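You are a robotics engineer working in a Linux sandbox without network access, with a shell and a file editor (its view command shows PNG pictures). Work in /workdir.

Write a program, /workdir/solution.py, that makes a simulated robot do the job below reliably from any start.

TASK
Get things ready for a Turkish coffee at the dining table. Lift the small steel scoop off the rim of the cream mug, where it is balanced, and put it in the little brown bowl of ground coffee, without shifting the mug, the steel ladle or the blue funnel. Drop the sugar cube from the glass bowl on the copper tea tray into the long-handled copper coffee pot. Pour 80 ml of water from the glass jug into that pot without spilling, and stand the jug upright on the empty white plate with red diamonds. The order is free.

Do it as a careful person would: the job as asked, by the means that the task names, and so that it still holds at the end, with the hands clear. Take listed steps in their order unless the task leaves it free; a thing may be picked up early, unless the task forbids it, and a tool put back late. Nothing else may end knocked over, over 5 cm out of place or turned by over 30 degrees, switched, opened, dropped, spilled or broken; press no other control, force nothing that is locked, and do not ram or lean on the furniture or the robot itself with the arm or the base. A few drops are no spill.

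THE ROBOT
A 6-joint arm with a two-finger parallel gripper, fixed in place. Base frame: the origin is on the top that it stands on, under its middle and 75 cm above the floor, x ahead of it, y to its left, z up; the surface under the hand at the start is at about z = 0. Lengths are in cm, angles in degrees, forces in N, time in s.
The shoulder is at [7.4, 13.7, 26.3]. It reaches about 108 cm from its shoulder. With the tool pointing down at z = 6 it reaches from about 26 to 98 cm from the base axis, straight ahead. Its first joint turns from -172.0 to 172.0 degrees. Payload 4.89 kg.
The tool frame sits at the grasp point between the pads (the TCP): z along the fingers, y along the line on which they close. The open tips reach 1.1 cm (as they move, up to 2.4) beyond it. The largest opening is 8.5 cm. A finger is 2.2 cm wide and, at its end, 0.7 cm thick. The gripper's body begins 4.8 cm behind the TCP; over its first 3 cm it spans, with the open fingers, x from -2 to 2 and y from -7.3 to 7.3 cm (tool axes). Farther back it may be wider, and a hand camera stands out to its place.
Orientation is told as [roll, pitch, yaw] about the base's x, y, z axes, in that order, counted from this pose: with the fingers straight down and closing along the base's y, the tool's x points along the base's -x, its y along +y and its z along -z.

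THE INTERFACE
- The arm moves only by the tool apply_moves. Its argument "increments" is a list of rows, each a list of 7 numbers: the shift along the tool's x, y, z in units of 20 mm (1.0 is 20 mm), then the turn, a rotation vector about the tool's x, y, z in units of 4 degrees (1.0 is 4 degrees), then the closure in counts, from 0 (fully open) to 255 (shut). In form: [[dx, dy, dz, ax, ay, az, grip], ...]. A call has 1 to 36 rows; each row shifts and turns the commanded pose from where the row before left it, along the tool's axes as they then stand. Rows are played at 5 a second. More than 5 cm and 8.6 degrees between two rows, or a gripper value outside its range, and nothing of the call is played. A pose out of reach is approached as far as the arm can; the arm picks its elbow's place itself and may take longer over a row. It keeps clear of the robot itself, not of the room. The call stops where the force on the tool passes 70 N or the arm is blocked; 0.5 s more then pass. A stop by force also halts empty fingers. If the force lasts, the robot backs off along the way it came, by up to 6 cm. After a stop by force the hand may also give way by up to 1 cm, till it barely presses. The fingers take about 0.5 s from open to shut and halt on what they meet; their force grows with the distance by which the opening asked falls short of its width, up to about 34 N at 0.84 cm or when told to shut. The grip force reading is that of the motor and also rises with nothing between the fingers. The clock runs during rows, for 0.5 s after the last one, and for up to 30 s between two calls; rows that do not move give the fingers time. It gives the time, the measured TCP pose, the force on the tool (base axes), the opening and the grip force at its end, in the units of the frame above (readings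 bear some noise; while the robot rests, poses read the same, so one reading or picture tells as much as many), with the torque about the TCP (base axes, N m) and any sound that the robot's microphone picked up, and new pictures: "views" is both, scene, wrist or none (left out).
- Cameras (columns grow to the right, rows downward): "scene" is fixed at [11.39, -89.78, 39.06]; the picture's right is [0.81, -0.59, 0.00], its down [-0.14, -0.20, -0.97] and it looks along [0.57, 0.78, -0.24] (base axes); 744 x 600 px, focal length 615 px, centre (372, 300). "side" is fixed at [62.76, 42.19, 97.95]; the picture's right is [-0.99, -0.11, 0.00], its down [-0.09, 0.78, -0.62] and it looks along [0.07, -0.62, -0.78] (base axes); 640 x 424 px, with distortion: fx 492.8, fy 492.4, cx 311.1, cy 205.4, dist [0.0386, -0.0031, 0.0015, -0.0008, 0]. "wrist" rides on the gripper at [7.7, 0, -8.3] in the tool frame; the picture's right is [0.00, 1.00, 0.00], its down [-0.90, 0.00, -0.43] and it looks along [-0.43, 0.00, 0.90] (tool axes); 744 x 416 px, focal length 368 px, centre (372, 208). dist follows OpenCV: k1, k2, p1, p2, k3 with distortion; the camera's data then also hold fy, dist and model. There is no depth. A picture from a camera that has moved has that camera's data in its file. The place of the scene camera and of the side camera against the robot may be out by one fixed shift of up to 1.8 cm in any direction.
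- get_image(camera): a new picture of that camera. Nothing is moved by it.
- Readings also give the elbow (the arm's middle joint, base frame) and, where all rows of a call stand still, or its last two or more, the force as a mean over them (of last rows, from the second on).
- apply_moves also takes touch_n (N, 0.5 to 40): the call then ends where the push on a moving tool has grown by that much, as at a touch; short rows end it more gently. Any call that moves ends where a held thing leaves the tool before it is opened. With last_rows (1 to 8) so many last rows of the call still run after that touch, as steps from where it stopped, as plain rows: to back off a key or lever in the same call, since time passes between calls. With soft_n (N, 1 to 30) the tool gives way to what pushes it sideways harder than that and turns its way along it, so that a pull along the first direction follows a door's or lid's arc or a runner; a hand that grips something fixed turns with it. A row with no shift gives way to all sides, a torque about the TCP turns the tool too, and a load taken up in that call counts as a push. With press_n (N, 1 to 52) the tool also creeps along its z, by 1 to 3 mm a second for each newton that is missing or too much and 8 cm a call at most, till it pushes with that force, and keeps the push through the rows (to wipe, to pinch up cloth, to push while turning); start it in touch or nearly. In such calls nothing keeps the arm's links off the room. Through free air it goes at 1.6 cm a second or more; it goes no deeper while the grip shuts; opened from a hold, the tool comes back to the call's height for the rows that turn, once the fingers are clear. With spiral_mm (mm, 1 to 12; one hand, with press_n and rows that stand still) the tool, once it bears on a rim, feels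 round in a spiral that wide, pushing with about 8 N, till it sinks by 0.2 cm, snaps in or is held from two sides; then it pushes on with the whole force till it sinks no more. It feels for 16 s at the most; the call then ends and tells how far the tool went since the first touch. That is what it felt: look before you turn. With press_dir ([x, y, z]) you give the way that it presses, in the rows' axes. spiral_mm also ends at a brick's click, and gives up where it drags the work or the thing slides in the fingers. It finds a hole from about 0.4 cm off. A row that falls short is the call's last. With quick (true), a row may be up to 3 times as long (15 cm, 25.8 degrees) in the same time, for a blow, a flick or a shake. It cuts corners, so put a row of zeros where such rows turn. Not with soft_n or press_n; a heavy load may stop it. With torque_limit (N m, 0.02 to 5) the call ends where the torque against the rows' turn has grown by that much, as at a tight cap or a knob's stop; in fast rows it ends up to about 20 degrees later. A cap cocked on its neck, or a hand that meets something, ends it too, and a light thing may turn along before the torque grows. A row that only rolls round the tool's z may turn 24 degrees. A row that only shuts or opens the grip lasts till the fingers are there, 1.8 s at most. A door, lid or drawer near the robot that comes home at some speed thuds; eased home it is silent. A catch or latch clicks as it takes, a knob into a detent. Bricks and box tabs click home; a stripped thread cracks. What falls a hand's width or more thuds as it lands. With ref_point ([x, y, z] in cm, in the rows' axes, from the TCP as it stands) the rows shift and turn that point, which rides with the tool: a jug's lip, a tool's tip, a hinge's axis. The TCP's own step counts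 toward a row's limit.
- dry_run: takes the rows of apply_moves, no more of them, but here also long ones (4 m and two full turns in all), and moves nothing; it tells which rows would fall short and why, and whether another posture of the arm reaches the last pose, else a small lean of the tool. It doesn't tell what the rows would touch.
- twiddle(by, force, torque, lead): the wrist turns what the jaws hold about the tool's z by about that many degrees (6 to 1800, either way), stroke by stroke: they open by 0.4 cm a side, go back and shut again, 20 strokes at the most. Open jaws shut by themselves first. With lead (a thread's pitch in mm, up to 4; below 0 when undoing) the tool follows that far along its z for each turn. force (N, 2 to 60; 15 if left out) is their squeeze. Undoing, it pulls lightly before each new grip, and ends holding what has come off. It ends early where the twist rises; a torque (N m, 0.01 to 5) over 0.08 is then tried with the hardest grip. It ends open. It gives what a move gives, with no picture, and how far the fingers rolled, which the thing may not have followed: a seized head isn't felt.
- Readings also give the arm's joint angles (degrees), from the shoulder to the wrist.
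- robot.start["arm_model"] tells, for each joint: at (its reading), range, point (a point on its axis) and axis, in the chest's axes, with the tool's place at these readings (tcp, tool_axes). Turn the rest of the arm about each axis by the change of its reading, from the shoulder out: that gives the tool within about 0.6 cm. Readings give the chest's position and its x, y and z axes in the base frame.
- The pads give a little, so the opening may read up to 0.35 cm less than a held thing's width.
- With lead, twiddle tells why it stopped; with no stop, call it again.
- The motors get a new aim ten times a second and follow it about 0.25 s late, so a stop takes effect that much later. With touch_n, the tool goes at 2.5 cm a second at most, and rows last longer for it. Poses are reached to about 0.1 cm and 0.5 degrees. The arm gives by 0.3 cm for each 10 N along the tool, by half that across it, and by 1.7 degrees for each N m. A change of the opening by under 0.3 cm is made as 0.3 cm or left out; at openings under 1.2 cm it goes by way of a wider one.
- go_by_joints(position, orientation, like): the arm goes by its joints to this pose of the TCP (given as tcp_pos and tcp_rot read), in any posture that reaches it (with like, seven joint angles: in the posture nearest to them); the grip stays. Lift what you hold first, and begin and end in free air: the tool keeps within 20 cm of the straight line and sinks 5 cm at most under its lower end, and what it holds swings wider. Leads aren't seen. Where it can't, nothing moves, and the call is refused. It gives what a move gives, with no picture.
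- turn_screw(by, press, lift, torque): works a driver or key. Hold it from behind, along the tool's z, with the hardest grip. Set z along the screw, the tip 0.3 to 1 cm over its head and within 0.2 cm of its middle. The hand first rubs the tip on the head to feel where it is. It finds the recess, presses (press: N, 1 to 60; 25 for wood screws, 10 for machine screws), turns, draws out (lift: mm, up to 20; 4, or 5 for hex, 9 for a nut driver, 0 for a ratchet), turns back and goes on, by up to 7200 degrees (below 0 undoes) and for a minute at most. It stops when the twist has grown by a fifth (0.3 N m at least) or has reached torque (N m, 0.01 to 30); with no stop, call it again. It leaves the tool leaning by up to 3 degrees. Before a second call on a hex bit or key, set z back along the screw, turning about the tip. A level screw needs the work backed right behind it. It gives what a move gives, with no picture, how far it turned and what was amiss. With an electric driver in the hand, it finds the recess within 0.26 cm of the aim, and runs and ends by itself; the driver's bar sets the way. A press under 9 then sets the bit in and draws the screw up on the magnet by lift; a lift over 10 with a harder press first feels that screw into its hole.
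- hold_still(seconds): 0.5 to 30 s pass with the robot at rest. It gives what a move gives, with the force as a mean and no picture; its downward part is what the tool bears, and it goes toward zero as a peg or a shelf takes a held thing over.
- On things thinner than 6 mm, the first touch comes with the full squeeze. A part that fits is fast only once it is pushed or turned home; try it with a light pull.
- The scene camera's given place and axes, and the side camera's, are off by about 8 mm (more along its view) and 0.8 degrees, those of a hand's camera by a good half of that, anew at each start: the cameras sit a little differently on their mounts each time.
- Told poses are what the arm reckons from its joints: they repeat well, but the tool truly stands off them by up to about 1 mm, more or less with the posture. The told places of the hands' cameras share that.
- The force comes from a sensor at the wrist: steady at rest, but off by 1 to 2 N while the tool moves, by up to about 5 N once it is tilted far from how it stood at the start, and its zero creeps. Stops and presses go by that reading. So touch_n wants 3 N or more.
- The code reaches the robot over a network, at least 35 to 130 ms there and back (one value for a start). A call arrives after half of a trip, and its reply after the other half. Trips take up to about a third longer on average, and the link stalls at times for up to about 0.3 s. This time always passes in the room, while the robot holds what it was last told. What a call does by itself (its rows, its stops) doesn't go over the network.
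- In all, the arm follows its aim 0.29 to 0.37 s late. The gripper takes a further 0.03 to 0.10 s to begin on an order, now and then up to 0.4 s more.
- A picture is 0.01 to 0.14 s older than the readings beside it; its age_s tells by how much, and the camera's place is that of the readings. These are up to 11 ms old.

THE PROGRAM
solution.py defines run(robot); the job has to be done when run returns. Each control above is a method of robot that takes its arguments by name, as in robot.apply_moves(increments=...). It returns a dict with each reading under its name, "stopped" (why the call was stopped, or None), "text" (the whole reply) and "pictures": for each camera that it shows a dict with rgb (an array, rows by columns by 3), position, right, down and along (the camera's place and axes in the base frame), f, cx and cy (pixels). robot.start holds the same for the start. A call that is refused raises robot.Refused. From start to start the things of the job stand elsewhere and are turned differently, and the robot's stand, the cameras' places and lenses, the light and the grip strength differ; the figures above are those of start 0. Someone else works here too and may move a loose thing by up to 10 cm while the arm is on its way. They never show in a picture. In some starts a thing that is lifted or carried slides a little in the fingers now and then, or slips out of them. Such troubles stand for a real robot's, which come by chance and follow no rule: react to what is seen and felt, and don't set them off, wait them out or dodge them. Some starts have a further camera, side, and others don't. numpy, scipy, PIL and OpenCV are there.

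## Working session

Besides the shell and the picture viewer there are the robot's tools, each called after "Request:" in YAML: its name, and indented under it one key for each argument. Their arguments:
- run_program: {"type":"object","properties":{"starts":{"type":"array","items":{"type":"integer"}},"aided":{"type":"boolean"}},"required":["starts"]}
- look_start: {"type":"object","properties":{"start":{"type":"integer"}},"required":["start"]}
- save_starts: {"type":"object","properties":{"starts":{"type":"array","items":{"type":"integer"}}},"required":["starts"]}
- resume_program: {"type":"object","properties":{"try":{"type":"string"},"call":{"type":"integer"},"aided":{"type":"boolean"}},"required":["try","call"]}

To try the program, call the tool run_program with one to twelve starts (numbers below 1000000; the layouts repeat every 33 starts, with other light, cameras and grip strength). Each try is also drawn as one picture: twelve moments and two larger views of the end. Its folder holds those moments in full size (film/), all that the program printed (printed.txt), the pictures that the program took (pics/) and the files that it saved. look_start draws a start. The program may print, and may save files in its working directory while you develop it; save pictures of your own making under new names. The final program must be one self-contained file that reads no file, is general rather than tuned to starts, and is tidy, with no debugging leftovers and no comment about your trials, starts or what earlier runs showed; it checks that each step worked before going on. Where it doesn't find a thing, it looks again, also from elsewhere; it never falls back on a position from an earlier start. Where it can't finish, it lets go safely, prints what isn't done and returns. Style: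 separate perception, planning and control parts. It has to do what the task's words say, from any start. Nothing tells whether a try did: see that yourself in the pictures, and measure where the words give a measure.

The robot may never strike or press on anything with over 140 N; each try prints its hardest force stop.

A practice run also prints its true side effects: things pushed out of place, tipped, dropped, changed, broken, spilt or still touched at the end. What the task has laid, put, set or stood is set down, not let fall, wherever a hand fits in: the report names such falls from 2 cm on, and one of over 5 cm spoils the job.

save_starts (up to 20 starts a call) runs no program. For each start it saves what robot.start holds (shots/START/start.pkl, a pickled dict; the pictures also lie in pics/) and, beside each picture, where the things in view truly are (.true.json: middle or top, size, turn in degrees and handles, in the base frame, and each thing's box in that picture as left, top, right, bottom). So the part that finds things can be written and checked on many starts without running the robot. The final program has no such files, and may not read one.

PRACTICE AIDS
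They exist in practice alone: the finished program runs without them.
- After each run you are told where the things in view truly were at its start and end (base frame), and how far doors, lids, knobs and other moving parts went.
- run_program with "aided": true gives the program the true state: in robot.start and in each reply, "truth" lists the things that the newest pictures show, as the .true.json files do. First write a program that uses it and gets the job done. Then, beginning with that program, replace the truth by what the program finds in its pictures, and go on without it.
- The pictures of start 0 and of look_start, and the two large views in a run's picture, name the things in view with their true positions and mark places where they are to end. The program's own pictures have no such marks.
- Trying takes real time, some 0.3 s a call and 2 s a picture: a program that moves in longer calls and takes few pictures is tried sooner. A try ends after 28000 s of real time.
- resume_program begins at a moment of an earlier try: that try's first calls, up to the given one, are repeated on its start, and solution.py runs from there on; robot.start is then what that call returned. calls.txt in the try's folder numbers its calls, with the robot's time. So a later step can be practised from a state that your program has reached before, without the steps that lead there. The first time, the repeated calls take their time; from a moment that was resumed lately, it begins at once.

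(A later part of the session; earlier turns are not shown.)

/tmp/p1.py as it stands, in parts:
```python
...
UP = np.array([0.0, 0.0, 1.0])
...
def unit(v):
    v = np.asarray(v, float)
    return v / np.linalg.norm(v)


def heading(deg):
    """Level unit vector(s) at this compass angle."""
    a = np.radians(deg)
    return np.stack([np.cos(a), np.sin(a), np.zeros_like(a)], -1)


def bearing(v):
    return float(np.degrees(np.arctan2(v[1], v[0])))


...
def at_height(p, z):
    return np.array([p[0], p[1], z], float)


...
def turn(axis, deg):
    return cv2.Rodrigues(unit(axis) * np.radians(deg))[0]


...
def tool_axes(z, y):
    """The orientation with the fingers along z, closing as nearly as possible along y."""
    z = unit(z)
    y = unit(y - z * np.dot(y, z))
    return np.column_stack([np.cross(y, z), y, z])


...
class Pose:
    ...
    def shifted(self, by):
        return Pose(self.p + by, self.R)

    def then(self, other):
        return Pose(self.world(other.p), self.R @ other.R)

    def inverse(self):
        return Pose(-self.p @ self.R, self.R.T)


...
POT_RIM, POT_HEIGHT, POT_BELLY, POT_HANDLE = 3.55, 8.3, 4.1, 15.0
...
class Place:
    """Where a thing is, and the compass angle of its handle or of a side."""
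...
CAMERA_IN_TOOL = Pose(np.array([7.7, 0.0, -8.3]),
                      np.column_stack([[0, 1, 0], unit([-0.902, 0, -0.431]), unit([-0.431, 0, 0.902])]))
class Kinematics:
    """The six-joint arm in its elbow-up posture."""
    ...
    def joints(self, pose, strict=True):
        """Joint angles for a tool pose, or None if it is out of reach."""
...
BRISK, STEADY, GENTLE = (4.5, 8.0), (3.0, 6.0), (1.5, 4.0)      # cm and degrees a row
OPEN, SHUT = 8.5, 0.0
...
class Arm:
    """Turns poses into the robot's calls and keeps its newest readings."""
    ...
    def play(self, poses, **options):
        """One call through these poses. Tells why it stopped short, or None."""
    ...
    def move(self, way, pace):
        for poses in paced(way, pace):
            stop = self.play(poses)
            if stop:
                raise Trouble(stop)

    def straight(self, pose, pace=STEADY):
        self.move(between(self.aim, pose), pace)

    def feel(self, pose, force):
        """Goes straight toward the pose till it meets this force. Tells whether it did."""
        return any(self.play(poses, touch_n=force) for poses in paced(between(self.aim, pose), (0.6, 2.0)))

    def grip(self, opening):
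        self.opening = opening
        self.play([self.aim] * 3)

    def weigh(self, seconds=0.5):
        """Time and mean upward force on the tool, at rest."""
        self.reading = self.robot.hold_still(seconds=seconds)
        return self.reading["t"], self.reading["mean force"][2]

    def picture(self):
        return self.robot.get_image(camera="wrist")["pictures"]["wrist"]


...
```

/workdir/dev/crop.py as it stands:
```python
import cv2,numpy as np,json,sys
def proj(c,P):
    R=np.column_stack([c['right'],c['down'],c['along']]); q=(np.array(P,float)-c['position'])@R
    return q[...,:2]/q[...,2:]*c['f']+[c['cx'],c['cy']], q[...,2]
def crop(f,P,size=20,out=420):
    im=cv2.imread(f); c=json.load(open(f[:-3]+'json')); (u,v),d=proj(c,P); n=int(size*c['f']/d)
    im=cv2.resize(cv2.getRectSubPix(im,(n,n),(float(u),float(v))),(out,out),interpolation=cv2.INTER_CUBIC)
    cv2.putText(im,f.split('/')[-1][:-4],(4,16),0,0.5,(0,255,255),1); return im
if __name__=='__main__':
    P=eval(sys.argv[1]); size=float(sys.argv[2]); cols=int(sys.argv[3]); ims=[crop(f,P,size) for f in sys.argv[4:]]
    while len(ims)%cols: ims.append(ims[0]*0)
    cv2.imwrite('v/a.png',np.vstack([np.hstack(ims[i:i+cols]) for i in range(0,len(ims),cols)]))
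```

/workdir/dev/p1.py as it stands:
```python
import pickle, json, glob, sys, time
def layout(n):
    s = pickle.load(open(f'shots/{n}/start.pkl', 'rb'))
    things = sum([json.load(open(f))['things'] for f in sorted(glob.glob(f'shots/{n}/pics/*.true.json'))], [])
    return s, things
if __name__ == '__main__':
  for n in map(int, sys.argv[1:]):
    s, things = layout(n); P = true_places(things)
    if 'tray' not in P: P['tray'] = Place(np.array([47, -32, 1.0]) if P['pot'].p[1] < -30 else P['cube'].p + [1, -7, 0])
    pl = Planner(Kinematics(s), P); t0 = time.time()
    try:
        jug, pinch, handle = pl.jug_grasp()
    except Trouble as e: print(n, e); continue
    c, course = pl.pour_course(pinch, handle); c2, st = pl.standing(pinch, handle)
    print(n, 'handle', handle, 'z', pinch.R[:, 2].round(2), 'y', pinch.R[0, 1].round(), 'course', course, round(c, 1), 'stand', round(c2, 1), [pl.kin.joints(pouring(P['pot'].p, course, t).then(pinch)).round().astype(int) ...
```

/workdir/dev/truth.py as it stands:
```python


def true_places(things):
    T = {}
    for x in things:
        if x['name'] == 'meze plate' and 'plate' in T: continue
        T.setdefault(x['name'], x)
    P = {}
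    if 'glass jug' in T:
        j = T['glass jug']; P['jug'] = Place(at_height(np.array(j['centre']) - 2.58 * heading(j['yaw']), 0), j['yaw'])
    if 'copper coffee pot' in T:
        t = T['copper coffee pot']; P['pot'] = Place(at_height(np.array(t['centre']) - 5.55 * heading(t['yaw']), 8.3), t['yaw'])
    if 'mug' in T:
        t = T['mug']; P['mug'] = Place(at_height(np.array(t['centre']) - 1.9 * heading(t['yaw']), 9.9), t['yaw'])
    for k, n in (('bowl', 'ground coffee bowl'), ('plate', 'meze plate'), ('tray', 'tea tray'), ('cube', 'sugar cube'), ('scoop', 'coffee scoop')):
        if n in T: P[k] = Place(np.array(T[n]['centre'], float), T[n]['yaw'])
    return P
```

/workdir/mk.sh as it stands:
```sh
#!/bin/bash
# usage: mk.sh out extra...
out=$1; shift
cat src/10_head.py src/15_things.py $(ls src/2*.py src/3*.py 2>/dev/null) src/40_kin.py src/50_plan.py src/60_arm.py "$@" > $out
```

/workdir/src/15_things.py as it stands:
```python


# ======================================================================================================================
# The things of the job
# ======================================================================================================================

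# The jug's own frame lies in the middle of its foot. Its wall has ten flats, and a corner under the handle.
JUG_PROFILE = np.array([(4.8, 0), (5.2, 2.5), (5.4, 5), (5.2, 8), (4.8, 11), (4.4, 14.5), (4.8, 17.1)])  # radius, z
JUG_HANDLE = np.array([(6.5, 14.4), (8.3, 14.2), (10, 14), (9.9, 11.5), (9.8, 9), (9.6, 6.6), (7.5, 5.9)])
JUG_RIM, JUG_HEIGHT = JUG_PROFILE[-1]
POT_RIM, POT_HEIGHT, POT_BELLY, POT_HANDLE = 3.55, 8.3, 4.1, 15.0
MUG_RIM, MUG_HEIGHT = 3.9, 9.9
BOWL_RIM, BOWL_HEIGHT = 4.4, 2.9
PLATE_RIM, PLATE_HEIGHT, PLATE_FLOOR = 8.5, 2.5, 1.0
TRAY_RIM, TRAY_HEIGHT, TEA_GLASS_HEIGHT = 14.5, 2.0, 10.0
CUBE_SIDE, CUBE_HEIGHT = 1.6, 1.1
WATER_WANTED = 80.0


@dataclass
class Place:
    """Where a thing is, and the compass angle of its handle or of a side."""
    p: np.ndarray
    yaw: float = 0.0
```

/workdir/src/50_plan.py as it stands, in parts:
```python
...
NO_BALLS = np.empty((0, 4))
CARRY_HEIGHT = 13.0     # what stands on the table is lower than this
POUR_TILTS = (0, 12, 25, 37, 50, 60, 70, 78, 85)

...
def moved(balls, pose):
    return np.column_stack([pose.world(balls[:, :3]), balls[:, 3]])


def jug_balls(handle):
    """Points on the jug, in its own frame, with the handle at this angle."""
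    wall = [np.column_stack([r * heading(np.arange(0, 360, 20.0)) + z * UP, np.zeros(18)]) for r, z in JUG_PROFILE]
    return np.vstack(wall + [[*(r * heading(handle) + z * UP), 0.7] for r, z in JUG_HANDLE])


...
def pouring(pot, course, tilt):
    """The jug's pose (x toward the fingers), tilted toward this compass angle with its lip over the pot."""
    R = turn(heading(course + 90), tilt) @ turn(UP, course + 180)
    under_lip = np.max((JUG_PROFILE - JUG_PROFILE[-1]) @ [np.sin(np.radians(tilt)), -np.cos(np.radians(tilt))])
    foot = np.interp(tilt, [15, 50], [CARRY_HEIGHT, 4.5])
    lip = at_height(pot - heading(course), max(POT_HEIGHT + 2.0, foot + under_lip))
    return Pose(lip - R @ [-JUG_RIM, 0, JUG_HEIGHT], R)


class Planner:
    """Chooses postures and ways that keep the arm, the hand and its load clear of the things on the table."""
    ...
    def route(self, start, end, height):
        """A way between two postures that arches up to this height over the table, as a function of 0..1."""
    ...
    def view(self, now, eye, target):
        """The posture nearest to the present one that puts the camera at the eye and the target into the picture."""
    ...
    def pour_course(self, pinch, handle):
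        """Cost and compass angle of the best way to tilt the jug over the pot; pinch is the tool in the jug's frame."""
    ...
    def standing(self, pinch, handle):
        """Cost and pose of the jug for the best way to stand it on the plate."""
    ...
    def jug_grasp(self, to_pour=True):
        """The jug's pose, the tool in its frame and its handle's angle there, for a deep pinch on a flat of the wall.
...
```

View /workdir/v/a.png

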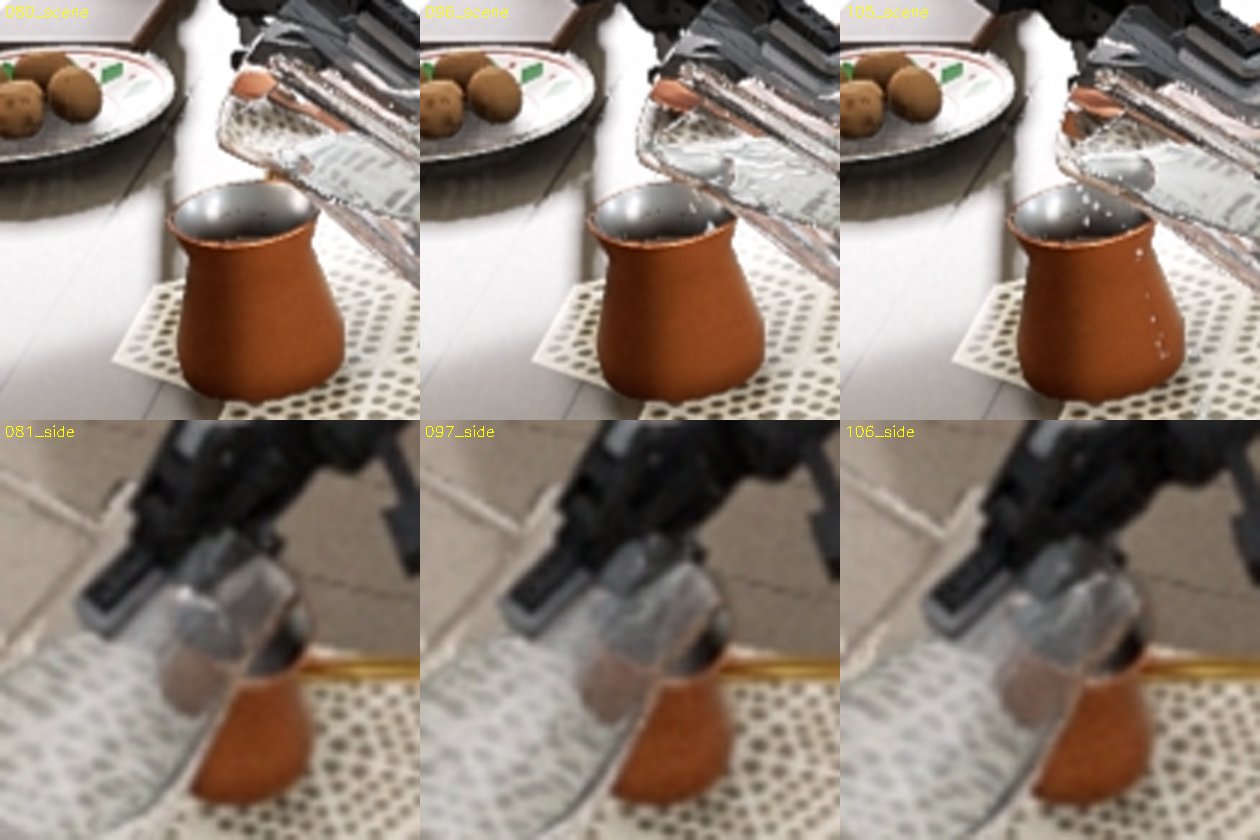

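```bash
cd /workdir && python3 - <<'EOF'
s=open('src/50_plan.py').read()
s=s.replace("lip = at_height(pot - heading(course), max(POT_HEIGHT + 2.0, foot + under_lip))",
"over_rim = (POT_RIM + LIP_AHEAD) / np.tan(np.radians(max(tilt, 45))) + 1.1\n    lip = at_height(pot + LIP_AHEAD * heading(course), max(POT_HEIGHT + over_rim, foot + under_lip))")
s=s.replace("POUR_TILTS =","LIP_AHEAD = 0.8         # slow water clings to the wall and drips from behind the lip\nPOUR_TILTS =")
s=s.replace("foot = np.interp(tilt, [15, 50], [CARRY_HEIGHT, 4.5])","foot = np.interp(tilt, [20, 52], [CARRY_HEIGHT, 4.5])")
open('src/50_plan.py','w').write(s)
EOF
cat > dev/e9.py <<'EOF'


def run(robot):
    import pickle
    kin = Kinematics(robot.start); a = Arm(robot, kin)
    P = true_places(robot.start['truth']); P.setdefault('tray', Place(np.array([47, -32, 1.0])))
    if 'mug' not in P: P['mug'] = Place(np.array([100, -26, 9.9]))
    pl = Planner(kin, P); LOG = []
    def travel(pose, height=26, pace=BRISK):
        q = kin.joints(pose) if isinstance(pose, Pose) else pose
        a.move(pl.route(a.posture, q, height), pace)
    def pic(tag, **kw):
        LOG.append(dict(a.picture(), tag=tag, reading={k: v for k, v in a.reading.items() if k not in ('pictures', 'truth')}, **kw)); pickle.dump(LOG, open('log.pkl', 'wb'))
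    pot = P['pot'].p; stream = abs(P['jug'].yaw - 66) < 0.5
    for az in (-45, -20, 5):
        travel(kin.joints(Pose(at_height(kin.base, 66) + 66 * heading(az), tool_axes(-UP, heading(az + 160))).then(Pose(np.zeros(3), np.eye(3))).then(Pose(np.zeros(3), turn(UP, -90))).then(CAMERA_IN_TOOL.inverse()), False) if 0 else pl.view(a.posture, at_height(kin.base, 62) + 62 * heading(az), at_height(kin.base, 0) + 68 * heading(az))); pic('survey')
    jug, pinch, handle = pl.jug_grasp(); G = jug.then(pinch)
    travel(G.shifted(9 * UP)); a.grip(3.5); f0 = a.weigh()[1]; a.feel(G, 6); a.grip(SHUT); pic('shut', pinch=(pinch.p, pinch.R), handle=handle)
    a.straight(G.shifted(9 * UP), GENTLE); pl.load = moved(jug_balls(handle), pinch.inverse()); del P['jug']
    print('weight', round(f0 - a.weigh()[1], 2), a.width, handle, pinch.R[:, 2].round(2)); pic('lifted')
    def watch(n):
        w = np.array([a.weigh() for i in range(n)]); return (w[:, 1] - w[0, 1]) * 102
    if stream:
        def way(t0, t1):
            def f(t):
                R = turn(heading(139 + 90), t0 + (t1 - t0) * t) @ turn(UP, 139 + 180)
                return Pose(np.array([50, -48, 42]) - R @ [-4.8, 0, 17.1], R).then(pinch)
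            return f
        travel(way(0, 1)(0), 13, STEADY); a.move(way(0, 66), STEADY); th = 66
        for d in (2, 1, 1, 1.5, 2, 3, 4):
            a.play([way(th, th + d)(1)]); th += d
            for i in range(2): robot.get_image(camera='scene'); w = watch(3); print(th, a.reading['t'], a.reading['tcp_pos'], w.round().astype(int).tolist())
        a.move(way(th, 0), STEADY); return
    course = pl.pour_course(pinch, handle)[1]; q0 = kin.joints(pouring(pot, course, 0).then(pinch))
    cam = pinch.then(CAMERA_IN_TOOL)
    def peeks(slant):
        out = []
        for az in range(-60, 61, 10):
            ray = np.sin(np.radians(slant)) * heading(az) - np.cos(np.radians(slant)) * UP
            u, v = (ray @ cam.R)[:2] / (ray @ cam.R)[2] * 368
            if abs(u) > 300 or not -130 < v < 40: continue
            for yaw in range(0, 360, 15):
                R = turn(UP, yaw); eye = pot - R @ ray * (CARRY_HEIGHT + cam.p[2] - pot[2]) / -ray[2]
                q = kin.joints(Pose(eye - R @ cam.p, R).then(pinch))
                if q is not None and q[2] > 30: out.append((abs(q - q0).max() + abs(v + 60) / 5, q))
        return min(out, key=lambda o: o[0])[1]
    peek = peeks(30)
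    def look(**kw):
        travel(peek, CARRY_HEIGHT, STEADY); a.weigh(1); pic('pot', **kw)
    look()
    way = lambda t0, t1: (lambda t: pouring(pot, course, t0 + (t1 - t0) * t).then(pinch))
    travel(q0, CARRY_HEIGHT, STEADY); th = 54; a.move(way(0, th), STEADY)
    while th < 85:
        a.play([way(th, th + 1.5)(1)]); th += 1.5; w = watch(4)
        if w[-1] > 9: break
    print('onset', th, w.round().astype(int).tolist())
    a.move(way(th, 0), STEADY); look(th=th)
    rng = np.random.default_rng(int(P['plate'].p[0] * 10))
    for d in rng.uniform(0, 1.3, 3):
        th += d; travel(q0, CARRY_HEIGHT, STEADY); a.move(way(0, th - 6), STEADY); a.move(way(th - 6, th), (1, 1.5)); w = watch(5); print(round(th, 2), w.round().astype(int).tolist())
        a.move(way(th, 0), STEADY); look(th=th)
    S = pl.standing(pinch, handle)[1].then(pinch)
    travel(S.shifted(8 * UP), CARRY_HEIGHT, STEADY); pic('plate'); a.straight(S.shifted(2.0 * UP), GENTLE)
    for i in range(12):
        a.play([a.aim.shifted(-0.3 * UP)]); print(a.reading['tcp_pos'][2], a.reading['contact_force'][2], end='; ')
        if a.reading['contact_force'][2] > -2: break
    a.grip(3.5); a.straight(a.aim.shifted(9 * UP), GENTLE)
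    pl.load = NO_BALLS; P['jug'] = Place(at_height(P['plate'].p, 0), bearing(S.then(pinch.inverse()).R[:, 0]) + handle)
    a.grip(OPEN)
    inward = unit(at_height(kin.base - pot, 0)); side = np.cross(inward, UP)
    for eye in (at_height(pot, 24) + 9 * side, at_height(pot, 24) - 9 * side, at_height(pot, 45) - 8 * heading(course)):
        travel(pl.view(a.posture, eye, pot)); pic('close')
    G = Pose(at_height(pot, 7.5), tool_axes(-UP, heading(P['pot'].yaw + 90)))
    if G.R[:, 0] @ inward > 0: G = Pose(G.p, G.R @ turn(UP, 180))
    travel(G.shifted(10 * UP)); a.straight(G, GENTLE); a.grip(SHUT); a.straight(G.shifted(10 * UP), GENTLE)
    H = Pose(at_height(kin.base, 55) - 68 * inward, G.R); a.straight(H)
    a.move(lambda t: Pose(H.p, turn(G.R[:, 1] * np.sign(G.R[:, 1] @ np.cross(UP, inward)), 135 * t) @ H.R), STEADY); a.weigh(15); print('emptied', a.width)
EOF
./mk.sh solution.py dev/truth.py dev/e9.py && python3 -c "import solution"; ./mk.sh /tmp/p1.py dev/truth.py dev/p1.py && python3 /tmp/p1.py 0 1 9 23; python3 - <<'EOF'
import pickle
for n in range(33):
    s=pickle.load(open(f'/workdir/shots/{n}/start.pkl','rb')); import json,glob
    names={x['name'] for f in glob.glob(f'/workdir/shots/{n}/pics/*.true.json') for x in json.load(open(f))['things']}
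    miss=[k for k in ('glass jug','copper coffee pot','meze plate') if k not in names]
    if miss: print(n,miss)
EOF
```

```text
0 handle -54 z [ 0.02  0.   -1.  ] y 1.0 course 235.0 10.0 stand 0.0 [[-35, 53, 41, 93, 89, 0], [-52, 63, 46, 70, 25, -43], [-54, 80, 15, 17, 19, -79]] 2.0
1 handle 54 z [ 0.02  0.   -1.  ] y 1.0 course 235.0 6.4 stand 0.0 [[-35, 53, 41, 93, 89, 0], [-52, 63, 46, 70, 25, -43], [-54, 80, 15, 17, 19, -79]] 1.7
9 handle -54 z [ 0.02  0.   -1.  ] y 1.0 course 235.0 6.4 stand 0.0 [[-35, 53, 41, 93, 89, 0], [-52, 63, 46, 70, 25, -43], [-54, 80, 15, 17, 19, -79]] 1.9
23 handle 54 z [ 0.02  0.   -1.  ] y 1.0 course 310.0 0.7 stand 0.0 [[-7, -36, 142, 105, 89, -47], [-31, 16, 127, 74, 72, -84], [-32, 28, 120, 63, 73, -89]] 1.0
```

Request:
run_program:
  starts: [0,1,9,23]
  aided: true

```text
start 0: the program ran to its end; ended at 100 s after 82 calls; force stops 0; side effects: spilled 161 ml or g; water jug is still touched; something was spilt; picture: runs/012_start0/film.png
truly, at the start (base frame, cm): ladle middle [111.0, -27.0, 4.8], turned 90.0 degrees; funnel middle [122.0, -26.0, 6.7], turned 90.0 degrees; mug middle [101.0, -27.8, 5.2], turned -90.0 degrees; coffee scoop middle [101.0, -24.3, 9.9], turned 90.0 degrees; ground coffee bowl middle [81.3, -27.4, 1.5], turned 71.0 degrees; sugar cube middle [46.1, -39.4, 1.5], turned 4.0 degrees; copper coffee pot middle [71.5, -43.0, 5.3], turned 180.0 degrees; glass jug middle [81.9, -1.9, 8.5], turned 66.0 degrees; meze plate middle [51.9, -2.2, 1.3], turned -111.0 degrees
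truly, at the end (base frame, cm): ladle middle [111.0, -27.0, 4.8], turned 90.0 degrees; funnel middle [122.0, -26.0, 6.7], turned 90.0 degrees; mug middle [101.0, -27.8, 5.2], turned -90.0 degrees; coffee scoop middle [101.0, -24.3, 9.9], turned 90.0 degrees; ground coffee bowl middle [81.3, -27.4, 1.5], turned 71.0 degrees; sugar cube middle [46.1, -39.4, 1.5], turned 4.0 degrees; copper coffee pot middle [71.5, -43.0, 5.3], turned 180.0 degrees; glass jug middle [53.3, -53.7, 33.4], turned -95.0 degrees; meze plate middle [51.9, -2.2, 1.3], turned -111.0 degrees; walnut middle [50.0, -60.2, 2.6], turned 180.0 degrees; walnut middle [52.8, -63.0, 2.6], turned 90.0 degrees; walnut middle [47.2, -63.0, 2.6], turned -90.0 degrees; walnut middle [50.0, -65.8, 2.6], turned 0.0 degrees; meze plate middle [50.0, -63.0, 1.3], turned 0.0 degrees; sugar bowl middle [47.0, -38.5, 2.0], turned 0.0 degrees; tea spoon middle [55.5, -36.1, 0.6], turned 90.0 degrees
weight 9.47 0.48 -54 [ 0.02  0.   -1.  ]
68 48.1 [55.59, -52.83, 48.76] [0, 2, 3]
68 51.3 [55.59, -52.83, 48.76] [0, -2, 1]
69 55.4 [55.52, -52.81, 48.87] [0, 0, 2]
69 58.6 [55.52, -52.81, 48.87] [0, -1, -2]
70 62.7 [55.39, -52.72, 49.05] [0, 3, 8]
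70 66.1 [55.39, -52.72, 49.05] [0, 2, 6]
71.5 70.2 [55.23, -52.6, 49.22] [0, 6, 15]
71.5 73.4 [55.23, -52.6, 49.22] [0, 2, 5]
73.5 77.5 [55.1, -52.37, 49.43] [0, 8, 15]
73.5 80.7 [55.1, -52.37, 49.43] [0, 4, 9]
76.5 84.8 [54.76, -52.15, 49.78] [0, 15, 23]
76.5 88.0 [54.76, -52.15, 49.78] [0, 5, 7]
80.5 92.0 [54.32, -51.75, 50.22] [0, 18, 28]
80.5 95.3 [54.32, -51.75, 50.23] [0, 1, 6]

start 1: the program ran to its end; ended at 254 s after 139 calls; force stops 0; side effects: spilled 7 ml or g; cezve was pushed out of place; cezve is still touched; something was spilt; picture: runs/012_start1/film.png
truly, at the start (base frame, cm): ladle middle [111.0, -27.0, 4.8], turned 90.0 degrees; funnel middle [122.0, -26.0, 6.7], turned 90.0 degrees; mug middle [101.0, -27.8, 5.2], turned -90.0 degrees; coffee scoop middle [101.0, -24.3, 9.9], turned 90.0 degrees; ground coffee bowl middle [77.5, -26.6, 1.5], turned -158.0 degrees; sugar cube middle [46.1, -39.4, 1.5], turned 4.0 degrees; copper coffee pot middle [71.5, -43.0, 5.3], turned 180.0 degrees; glass jug middle [78.8, -10.0, 8.5], turned 17.0 degrees; meze plate middle [39.9, 2.8, 1.3], turned -110.0 degrees
truly, at the end (base frame, cm): ladle middle [111.0, -27.0, 4.8], turned 90.0 degrees; funnel middle [122.0, -26.0, 6.7], turned 90.0 degrees; mug middle [101.0, -27.8, 5.2], turned -90.0 degrees; coffee scoop middle [101.0, -24.3, 9.9], turned 90.0 degrees; ground coffee bowl middle [77.5, -26.6, 1.5], turned -158.0 degrees; sugar cube middle [46.1, -39.4, 1.5], turned 4.0 degrees; copper coffee pot middle [60.7, -35.3, 49.2], turned -179.0 degrees; glass jug middle [41.4, 5.0, 9.5], turned 54.0 degrees; meze plate middle [39.9, 2.8, 1.3], turned -111.0 degrees
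truly, parts that move: coffee mill crank turns from 0 (shut) to 360 (open) degrees: -0 at the start, -0 to -0 on the way, -0 at the end
weight 9.69 0.49 54 [ 0.02  0.   -1.  ]
onset 69.0 [0, 5, 10, 15]
69.89 [0, 6, 10, 14, 16]
70.81 [0, 8, 8, 13, 10]
71.55 [0, 5, 8, 15, 17]
15.44 -7.2; 15.12 -7.3; 14.89 -6.4; 14.58 -6.4; 14.26 -7.4; 13.94 -7.2; 13.89 0.5; emptied 7.16

start 9: the program ran to its end; ended at 258 s after 139 calls; force stops 0; side effects: cezve tipped; spilled 11 ml or g; cezve was pushed out of place; cezve is still touched; something was spilt; picture: runs/012_start9/film.png
truly, at the start (base frame, cm): ladle middle [111.0, -27.0, 4.8], turned 90.0 degrees; funnel middle [122.0, -26.0, 6.7], turned 90.0 degrees; mug middle [101.0, -27.8, 5.2], turned -90.0 degrees; coffee scoop middle [101.0, -24.3, 9.9], turned 90.0 degrees; ground coffee bowl middle [85.8, -15.5, 1.5], turned 25.0 degrees; sugar cube middle [46.1, -39.4, 1.5], turned 4.0 degrees; copper coffee pot middle [71.5, -43.0, 5.3], turned 180.0 degrees; glass jug middle [69.8, -23.0, 8.5], turned -79.0 degrees; meze plate middle [64.7, 5.6, 1.3], turned 176.0 degrees; coffee mill crank middle [23.5, -31.0, 19.3], turned to -0.0 degrees (shut 0.0, open 360.0); sugar bowl middle [47.0, -38.5, 2.0], turned 0.0 degrees; tea glass middle [41.0, -26.0, 5.6], turned 0.0 degrees; tea spoon middle [38.5, -36.1, 0.6], turned 90.0 degrees; tea glass middle [53.0, -26.0, 5.6], turned 0.0 degrees; tea tray middle [47.0, -32.0, 1.0], turned 0.0 degrees; tea saucer middle [41.0, -26.0, 1.5], turned 0.0 degrees
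truly, at the end (base frame, cm): ladle middle [111.0, -27.0, 4.8], turned 90.0 degrees; funnel middle [122.0, -26.0, 6.7], turned 90.0 degrees; mug middle [101.0, -27.8, 5.2], turned -90.0 degrees; coffee scoop middle [101.0, -24.3, 9.9], turned 90.0 degrees; ground coffee bowl middle [85.8, -15.5, 1.5], turned 25.0 degrees; sugar cube middle [46.1, -39.4, 1.5], turned 4.0 degrees; copper coffee pot middle [60.7, -35.3, 49.4], turned -179.0 degrees; glass jug middle [66.0, 3.6, 9.5], turned -54.0 degrees; meze plate middle [64.7, 5.6, 1.3], turned 176.0 degrees
truly, parts that move: coffee mill crank turns from 0 (shut) to 360 (open) degrees: -0 at the start, -0 to -0 on the way, -0 at the end
weight 9.34 0.48 -54 [ 0.02  0.   -1.  ]
onset 69.0 [0, 3, 9, 13]
69.72 [0, 1, 7, 8, 11]
69.79 [0, 2, 7, 15, 15]
70.69 [0, 5, 12, 16, 15]
15.61 -7.8; 15.26 -7.2; 15.01 -7.5; 14.69 -7.8; 14.31 -6.8; 14.12 -7.3; 13.86 -5.0; 13.85 2.0; emptied 7.16

start 23: the program ran to its end; ended at 261 s after 135 calls; force stops 0; side effects: cezve was pushed out of place; cezve is still touched; picture: runs/012_start23/film.png
truly, at the start (base frame, cm): ladle middle [22.6, -31.1, 4.8], turned -45.0 degrees; funnel middle [15.6, -39.6, 6.7], turned -45.0 degrees; mug middle [33.0, -24.2, 5.2], turned 131.0 degrees; coffee scoop middle [35.3, -26.8, 9.9], turned -50.0 degrees; ground coffee bowl middle [60.0, -32.1, 1.5], turned 69.0 degrees; sugar cube middle [59.7, 23.6, 1.5], turned -131.0 degrees; copper coffee pot middle [39.3, 8.2, 5.3], turned 45.0 degrees; glass jug middle [67.6, -15.0, 8.5], turned 5.0 degrees; meze plate middle [90.5, -2.5, 1.3], turned 97.0 degrees; tea glass middle [64.3, 9.2, 5.6], turned -135.0 degrees
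truly, at the end (base frame, cm): ladle middle [22.6, -31.1, 4.8], turned -45.0 degrees; funnel middle [15.6, -39.6, 6.7], turned -45.0 degrees; mug middle [33.0, -24.2, 5.2], turned 131.0 degrees; coffee scoop middle [35.3, -26.8, 9.9], turned -50.0 degrees; ground coffee bowl middle [60.0, -32.1, 1.5], turned 69.0 degrees; sugar cube middle [59.7, 23.6, 1.5], turned -131.0 degrees; copper coffee pot middle [76.9, 13.3, 53.1], turned 46.0 degrees; glass jug middle [90.8, -0.1, 9.5], turned 84.0 degrees; meze plate middle [90.5, -2.5, 1.3], turned 97.0 degrees; coffee mill crank middle [81.7, 33.6, 19.3], turned to -0.0 degrees (shut 0.0, open 360.0)
truly, parts that move: coffee mill crank turns from 0 (shut) to 360 (open) degrees: -0 at the start, -0 to -0 on the way, -0 at the end
weight 9.73 0.49 54 [ 0.02  0.   -1.  ]
onset 67.5 [0, 8, 12, 15]
68.75 [0, 10, 13, 14, 19]
69.72 [0, 8, 12, 17, 20]
70.05 [0, 3, 4, 6, 6]
15.52 -7.3; 15.24 -8.2; 14.97 -7.6; 14.6 -7.7; 14.36 -7.6; 14.08 -7.5; 13.83 -5.1; 13.83 0.7; emptied 7.14
```

```bash
cd /workdir && python3 dev/crop.py '[50,-48,38]' 16 4 $(ls runs/012_start0/pics/*_scene.png | sed -n '4,15p'); cp v/a.png v/b.png; python3 dev/crop.py '[77,-43,6]' 22 3 $(ls runs/012_start1/pics/*_wrist.png | tail -3) $(ls runs/012_start9/pics/*_wrist.png | tail -3); for s in 1 9 23; do tail -14 runs/012_start$s/calls.txt | tr '\n' ';'; echo; done
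```

```text
126 210.2 s apply_moves;127 210.2 s get_image;128 214.0 s apply_moves;129 214.1 s get_image;130 217.1 s apply_moves;131 217.1 s get_image;132 219.3 s apply_moves;133 222.2 s apply_moves;134 223.6 s apply_moves;135 226.5 s apply_moves;136 231.6 s apply_moves;137 235.9 s apply_moves;138 238.2 s apply_moves;139 253.7 s hold_still;
126 213.3 s apply_moves;127 213.4 s get_image;128 217.7 s apply_moves;129 217.7 s get_image;130 220.8 s apply_moves;131 220.8 s get_image;132 223.1 s apply_moves;133 226.0 s apply_moves;134 227.5 s apply_moves;135 230.4 s apply_moves;136 235.6 s apply_moves;137 239.9 s apply_moves;138 242.2 s apply_moves;139 257.8 s hold_still;
122 211.7 s apply_moves;123 211.8 s get_image;124 215.7 s apply_moves;125 215.7 s get_image;126 218.4 s apply_moves;127 218.4 s get_image;128 224.7 s apply_moves;129 227.6 s apply_moves;130 229.1 s apply_moves;131 232.1 s apply_moves;132 238.6 s apply_moves;133 243.0 s apply_moves;134 245.3 s apply_moves;135 260.9 s hold_still;
```

View /workdir/v/b.png

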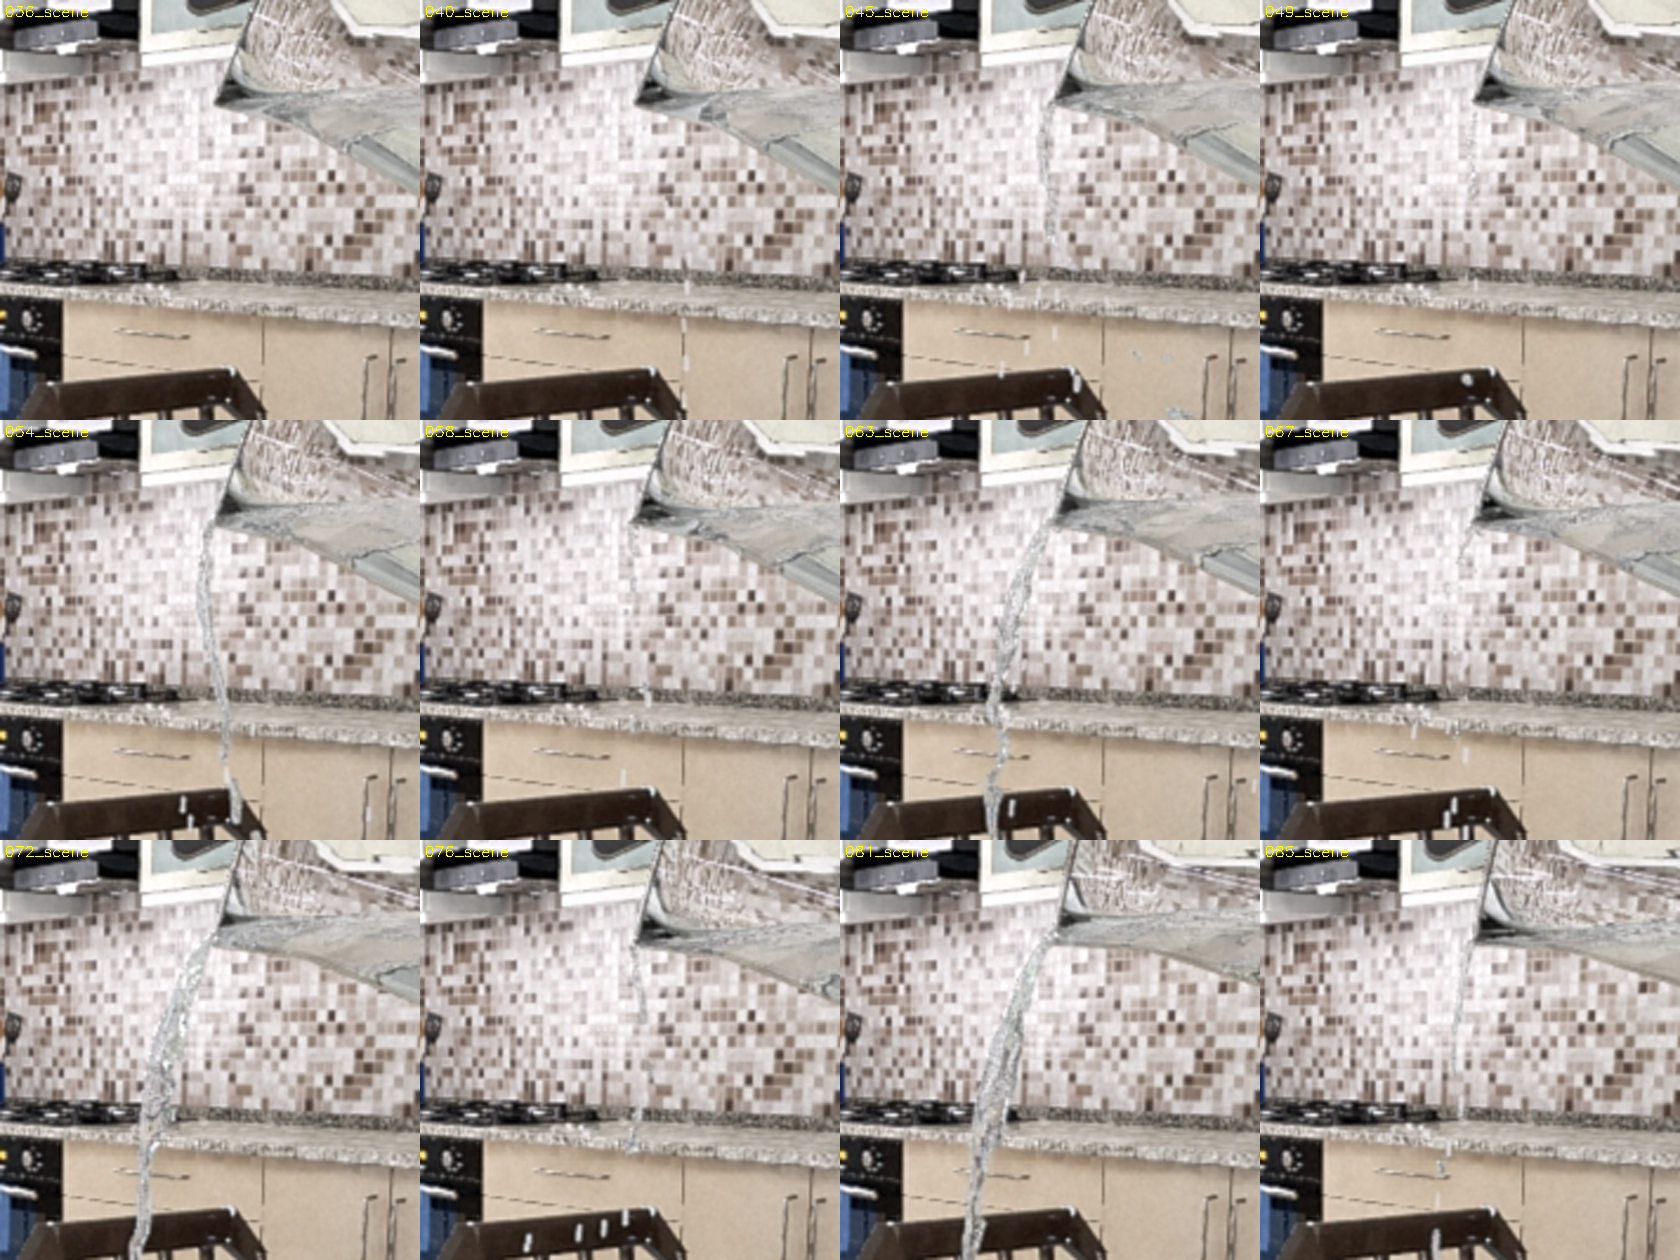

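View /workdir/v/a.png

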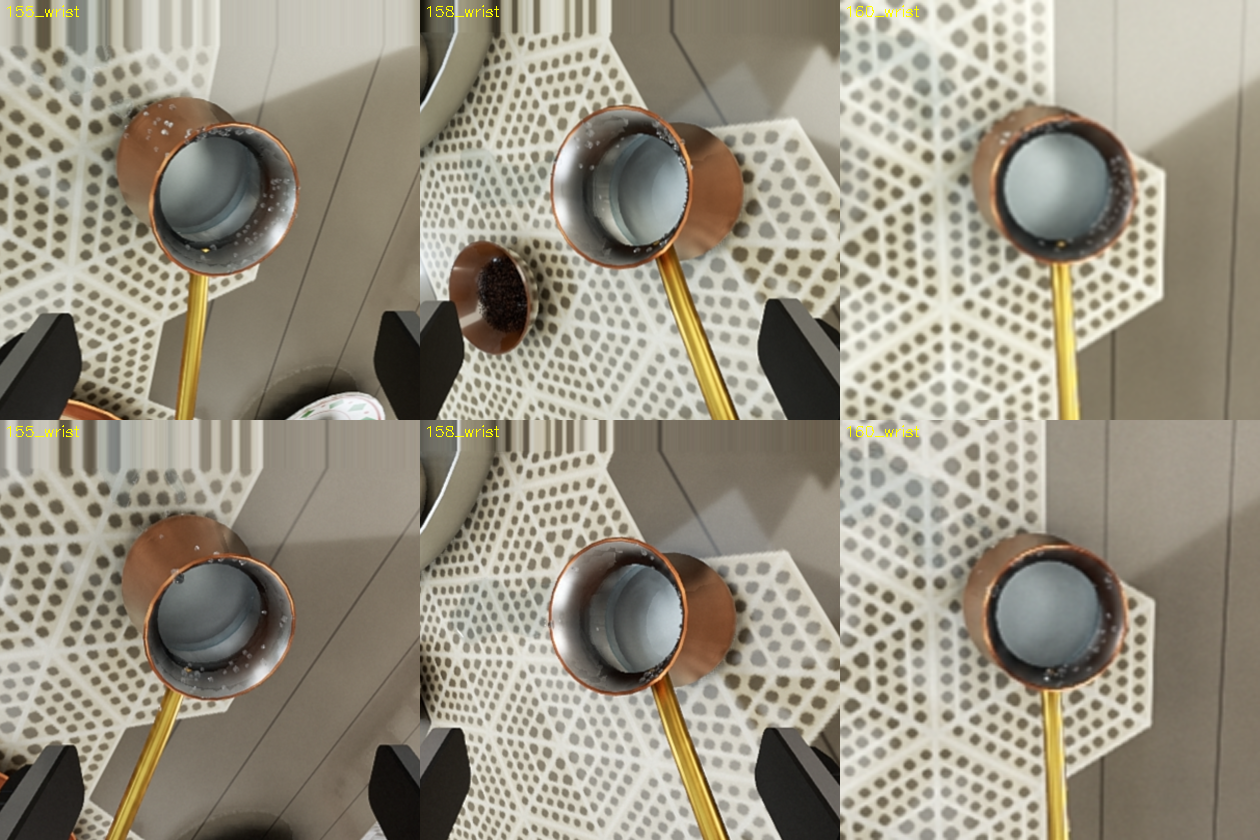

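```bash
cd /workdir && cat > /tmp/t.py <<'EOF'
import cv2,numpy as np,glob,json,sys
sys.path.insert(0,'dev'); from crop import proj
fs=sorted(glob.glob('runs/012_start0/pics/*_scene.png'))[1:]
c=json.load(open(fs[0][:-3]+'json')); (u,v),d=proj(c,[50,-48,42]); u,v=int(u),int(v); print(u,v,d,c['f']/d)
I=np.array([cv2.imread(f)[v-50:v+260,u-60:u+250] for f in fs]).astype(np.float32)
M=np.median(I,0); out=[]
for f,i in zip(fs,I):
    g=(i*M.sum()/i.sum()); D=np.clip(np.abs(cv2.GaussianBlur(g-M,(0,0),0.7)).max(2)*7,0,255).astype(np.uint8)
    D=cv2.resize(D,None,fx=1.3,fy=1.3); cv2.putText(D,f[-13:-10],(4,16),0,0.5,255,1); out.append(D)
cv2.imwrite('v/a.png',np.vstack([np.hstack(out[i:i+4]) for i in (0,4,8)]))
EOF
python3 /tmp/t.py
```

```text
446 110 54.081957 11.377177050009488
```

View /workdir/v/a.png

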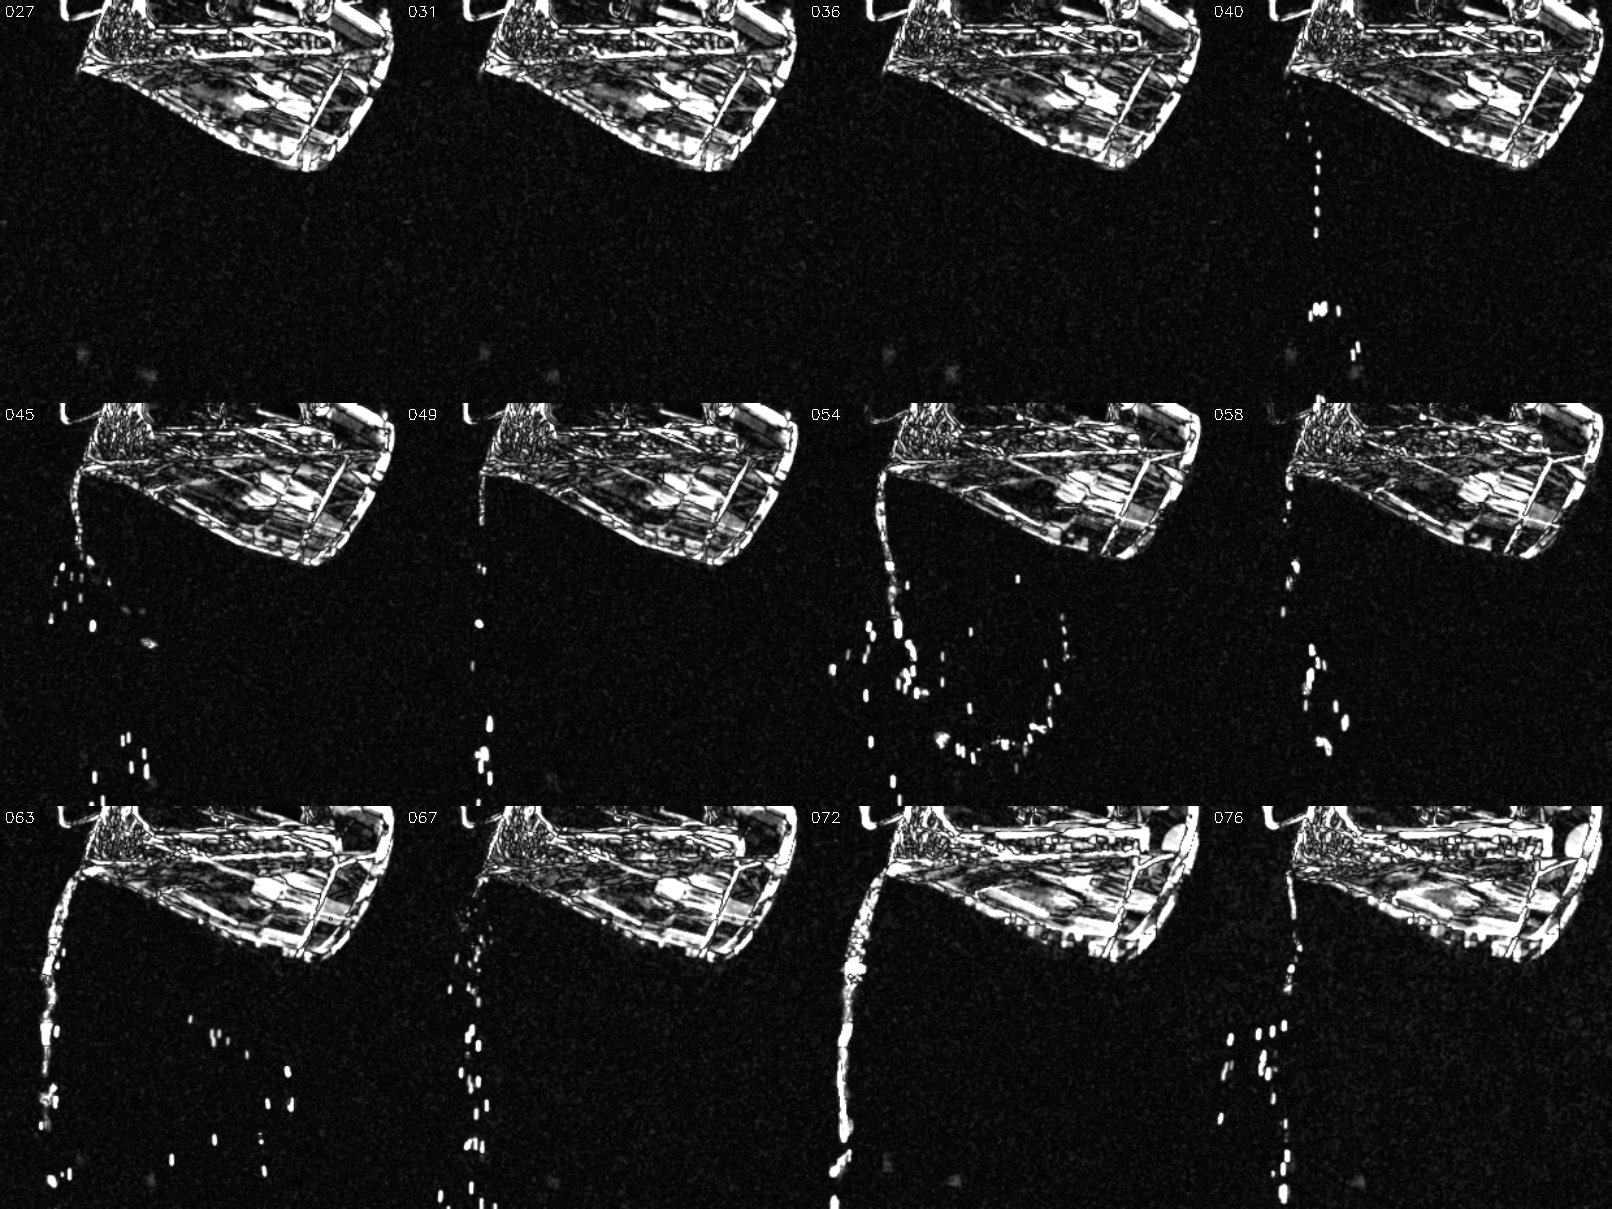

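```bash
cd /workdir && sed -n 15,26p runs/012_start0/calls.txt | tr '\n' ';'; cat > dev/e10.py <<'EOF'


def run(robot):
    kin = Kinematics(robot.start); a = Arm(robot, kin); a.opening = SHUT
    pinch = Pose(np.array([4.35, 0, 12.8]), turn([0, 1, 0], -1) @ tool_axes(-UP, np.array([1, 0, 0.0])))
    def at(t):
        R = turn(heading(139 + 90), t) @ turn(UP, 139 + 180)
        return Pose(np.array([50, -48, 42]) - R @ [-4.8, 0, 17.1], R).then(pinch)
    print(a.aim.p, at(66).p); a.straight(at(64), GENTLE); a.weigh(3)
    def film(tag, n):
        print(tag, a.reading['t'], [robot.get_image(camera='scene').get('t') for i in range(n)])
    a.play([at(t) for t in (66, 68, 70, 72)]); film('brisk', 12)
    a.play([at(t) for t in (68, 64)]); film('back', 4); a.weigh(3)
    a.play([at(t) for t in np.arange(64.4, 73.1, 0.4)]); film('ramp', 8)
    a.play([at(t) for t in (69, 65)]); film('back', 2); a.weigh(3)
    a.play([at(t) for t in np.arange(65.4, 72.9, 0.4)]); film('onset', 10)
EOF
./mk.sh solution.py dev/e10.py
```

```text
15 29.4 s get_image;16 34.6 s apply_moves;17 39.7 s apply_moves;18 44.0 s apply_moves;19 44.9 s apply_moves;20 45.0 s get_image;21 46.0 s hold_still;22 47.1 s hold_still;23 48.1 s hold_still;24 48.2 s get_image;25 49.2 s hold_still;26 50.3 s hold_still;
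```

Request:
resume_program:
  try: "012_start0"
  call: 18

```text
start 0: the program ran to its end; ended at 72 s after 45 calls; force stops 0; side effects: water jug tipped; spilled 43 ml or g; water jug is still touched; something was spilt; picture: runs/013_start0/film.png
truly, at the start (base frame, cm): ladle middle [111.0, -27.0, 4.8], turned 90.0 degrees; funnel middle [122.0, -26.0, 6.7], turned 90.0 degrees; mug middle [101.0, -27.8, 5.2], turned -90.0 degrees; coffee scoop middle [101.0, -24.3, 9.9], turned 90.0 degrees; ground coffee bowl middle [81.3, -27.4, 1.5], turned 71.0 degrees; sugar cube middle [46.1, -39.4, 1.5], turned 4.0 degrees; copper coffee pot middle [71.5, -43.0, 5.3], turned 180.0 degrees; glass jug middle [81.9, -1.9, 8.5], turned 66.0 degrees; meze plate middle [51.9, -2.2, 1.3], turned -111.0 degrees
truly, at the end (base frame, cm): ladle middle [111.0, -27.0, 4.8], turned 90.0 degrees; funnel middle [122.0, -26.0, 6.7], turned 90.0 degrees; mug middle [101.0, -27.8, 5.2], turned -90.0 degrees; coffee scoop middle [101.0, -24.3, 9.9], turned 90.0 degrees; ground coffee bowl middle [81.3, -27.4, 1.5], turned 71.0 degrees; sugar cube middle [46.1, -39.4, 1.5], turned 4.0 degrees; copper coffee pot middle [71.5, -43.0, 5.3], turned 180.0 degrees; glass jug middle [56.1, -56.3, 45.3], turned -118.0 degrees; meze plate middle [51.9, -2.2, 1.3], turned -111.0 degrees
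[ 55.78 -52.95  48.48] [ 55.77344206 -53.01877662  48.60997337]
brisk 50.0 [None, None, None, None, None, None, None, None, None, None, None, None]
back 52.0 [None, None, None, None]
ramp 60.9 [None, None, None, None, None, None, None, None]
back 62.6 [None, None]
onset 70.8 [None, None, None, None, None, None, None, None, None, None]
```

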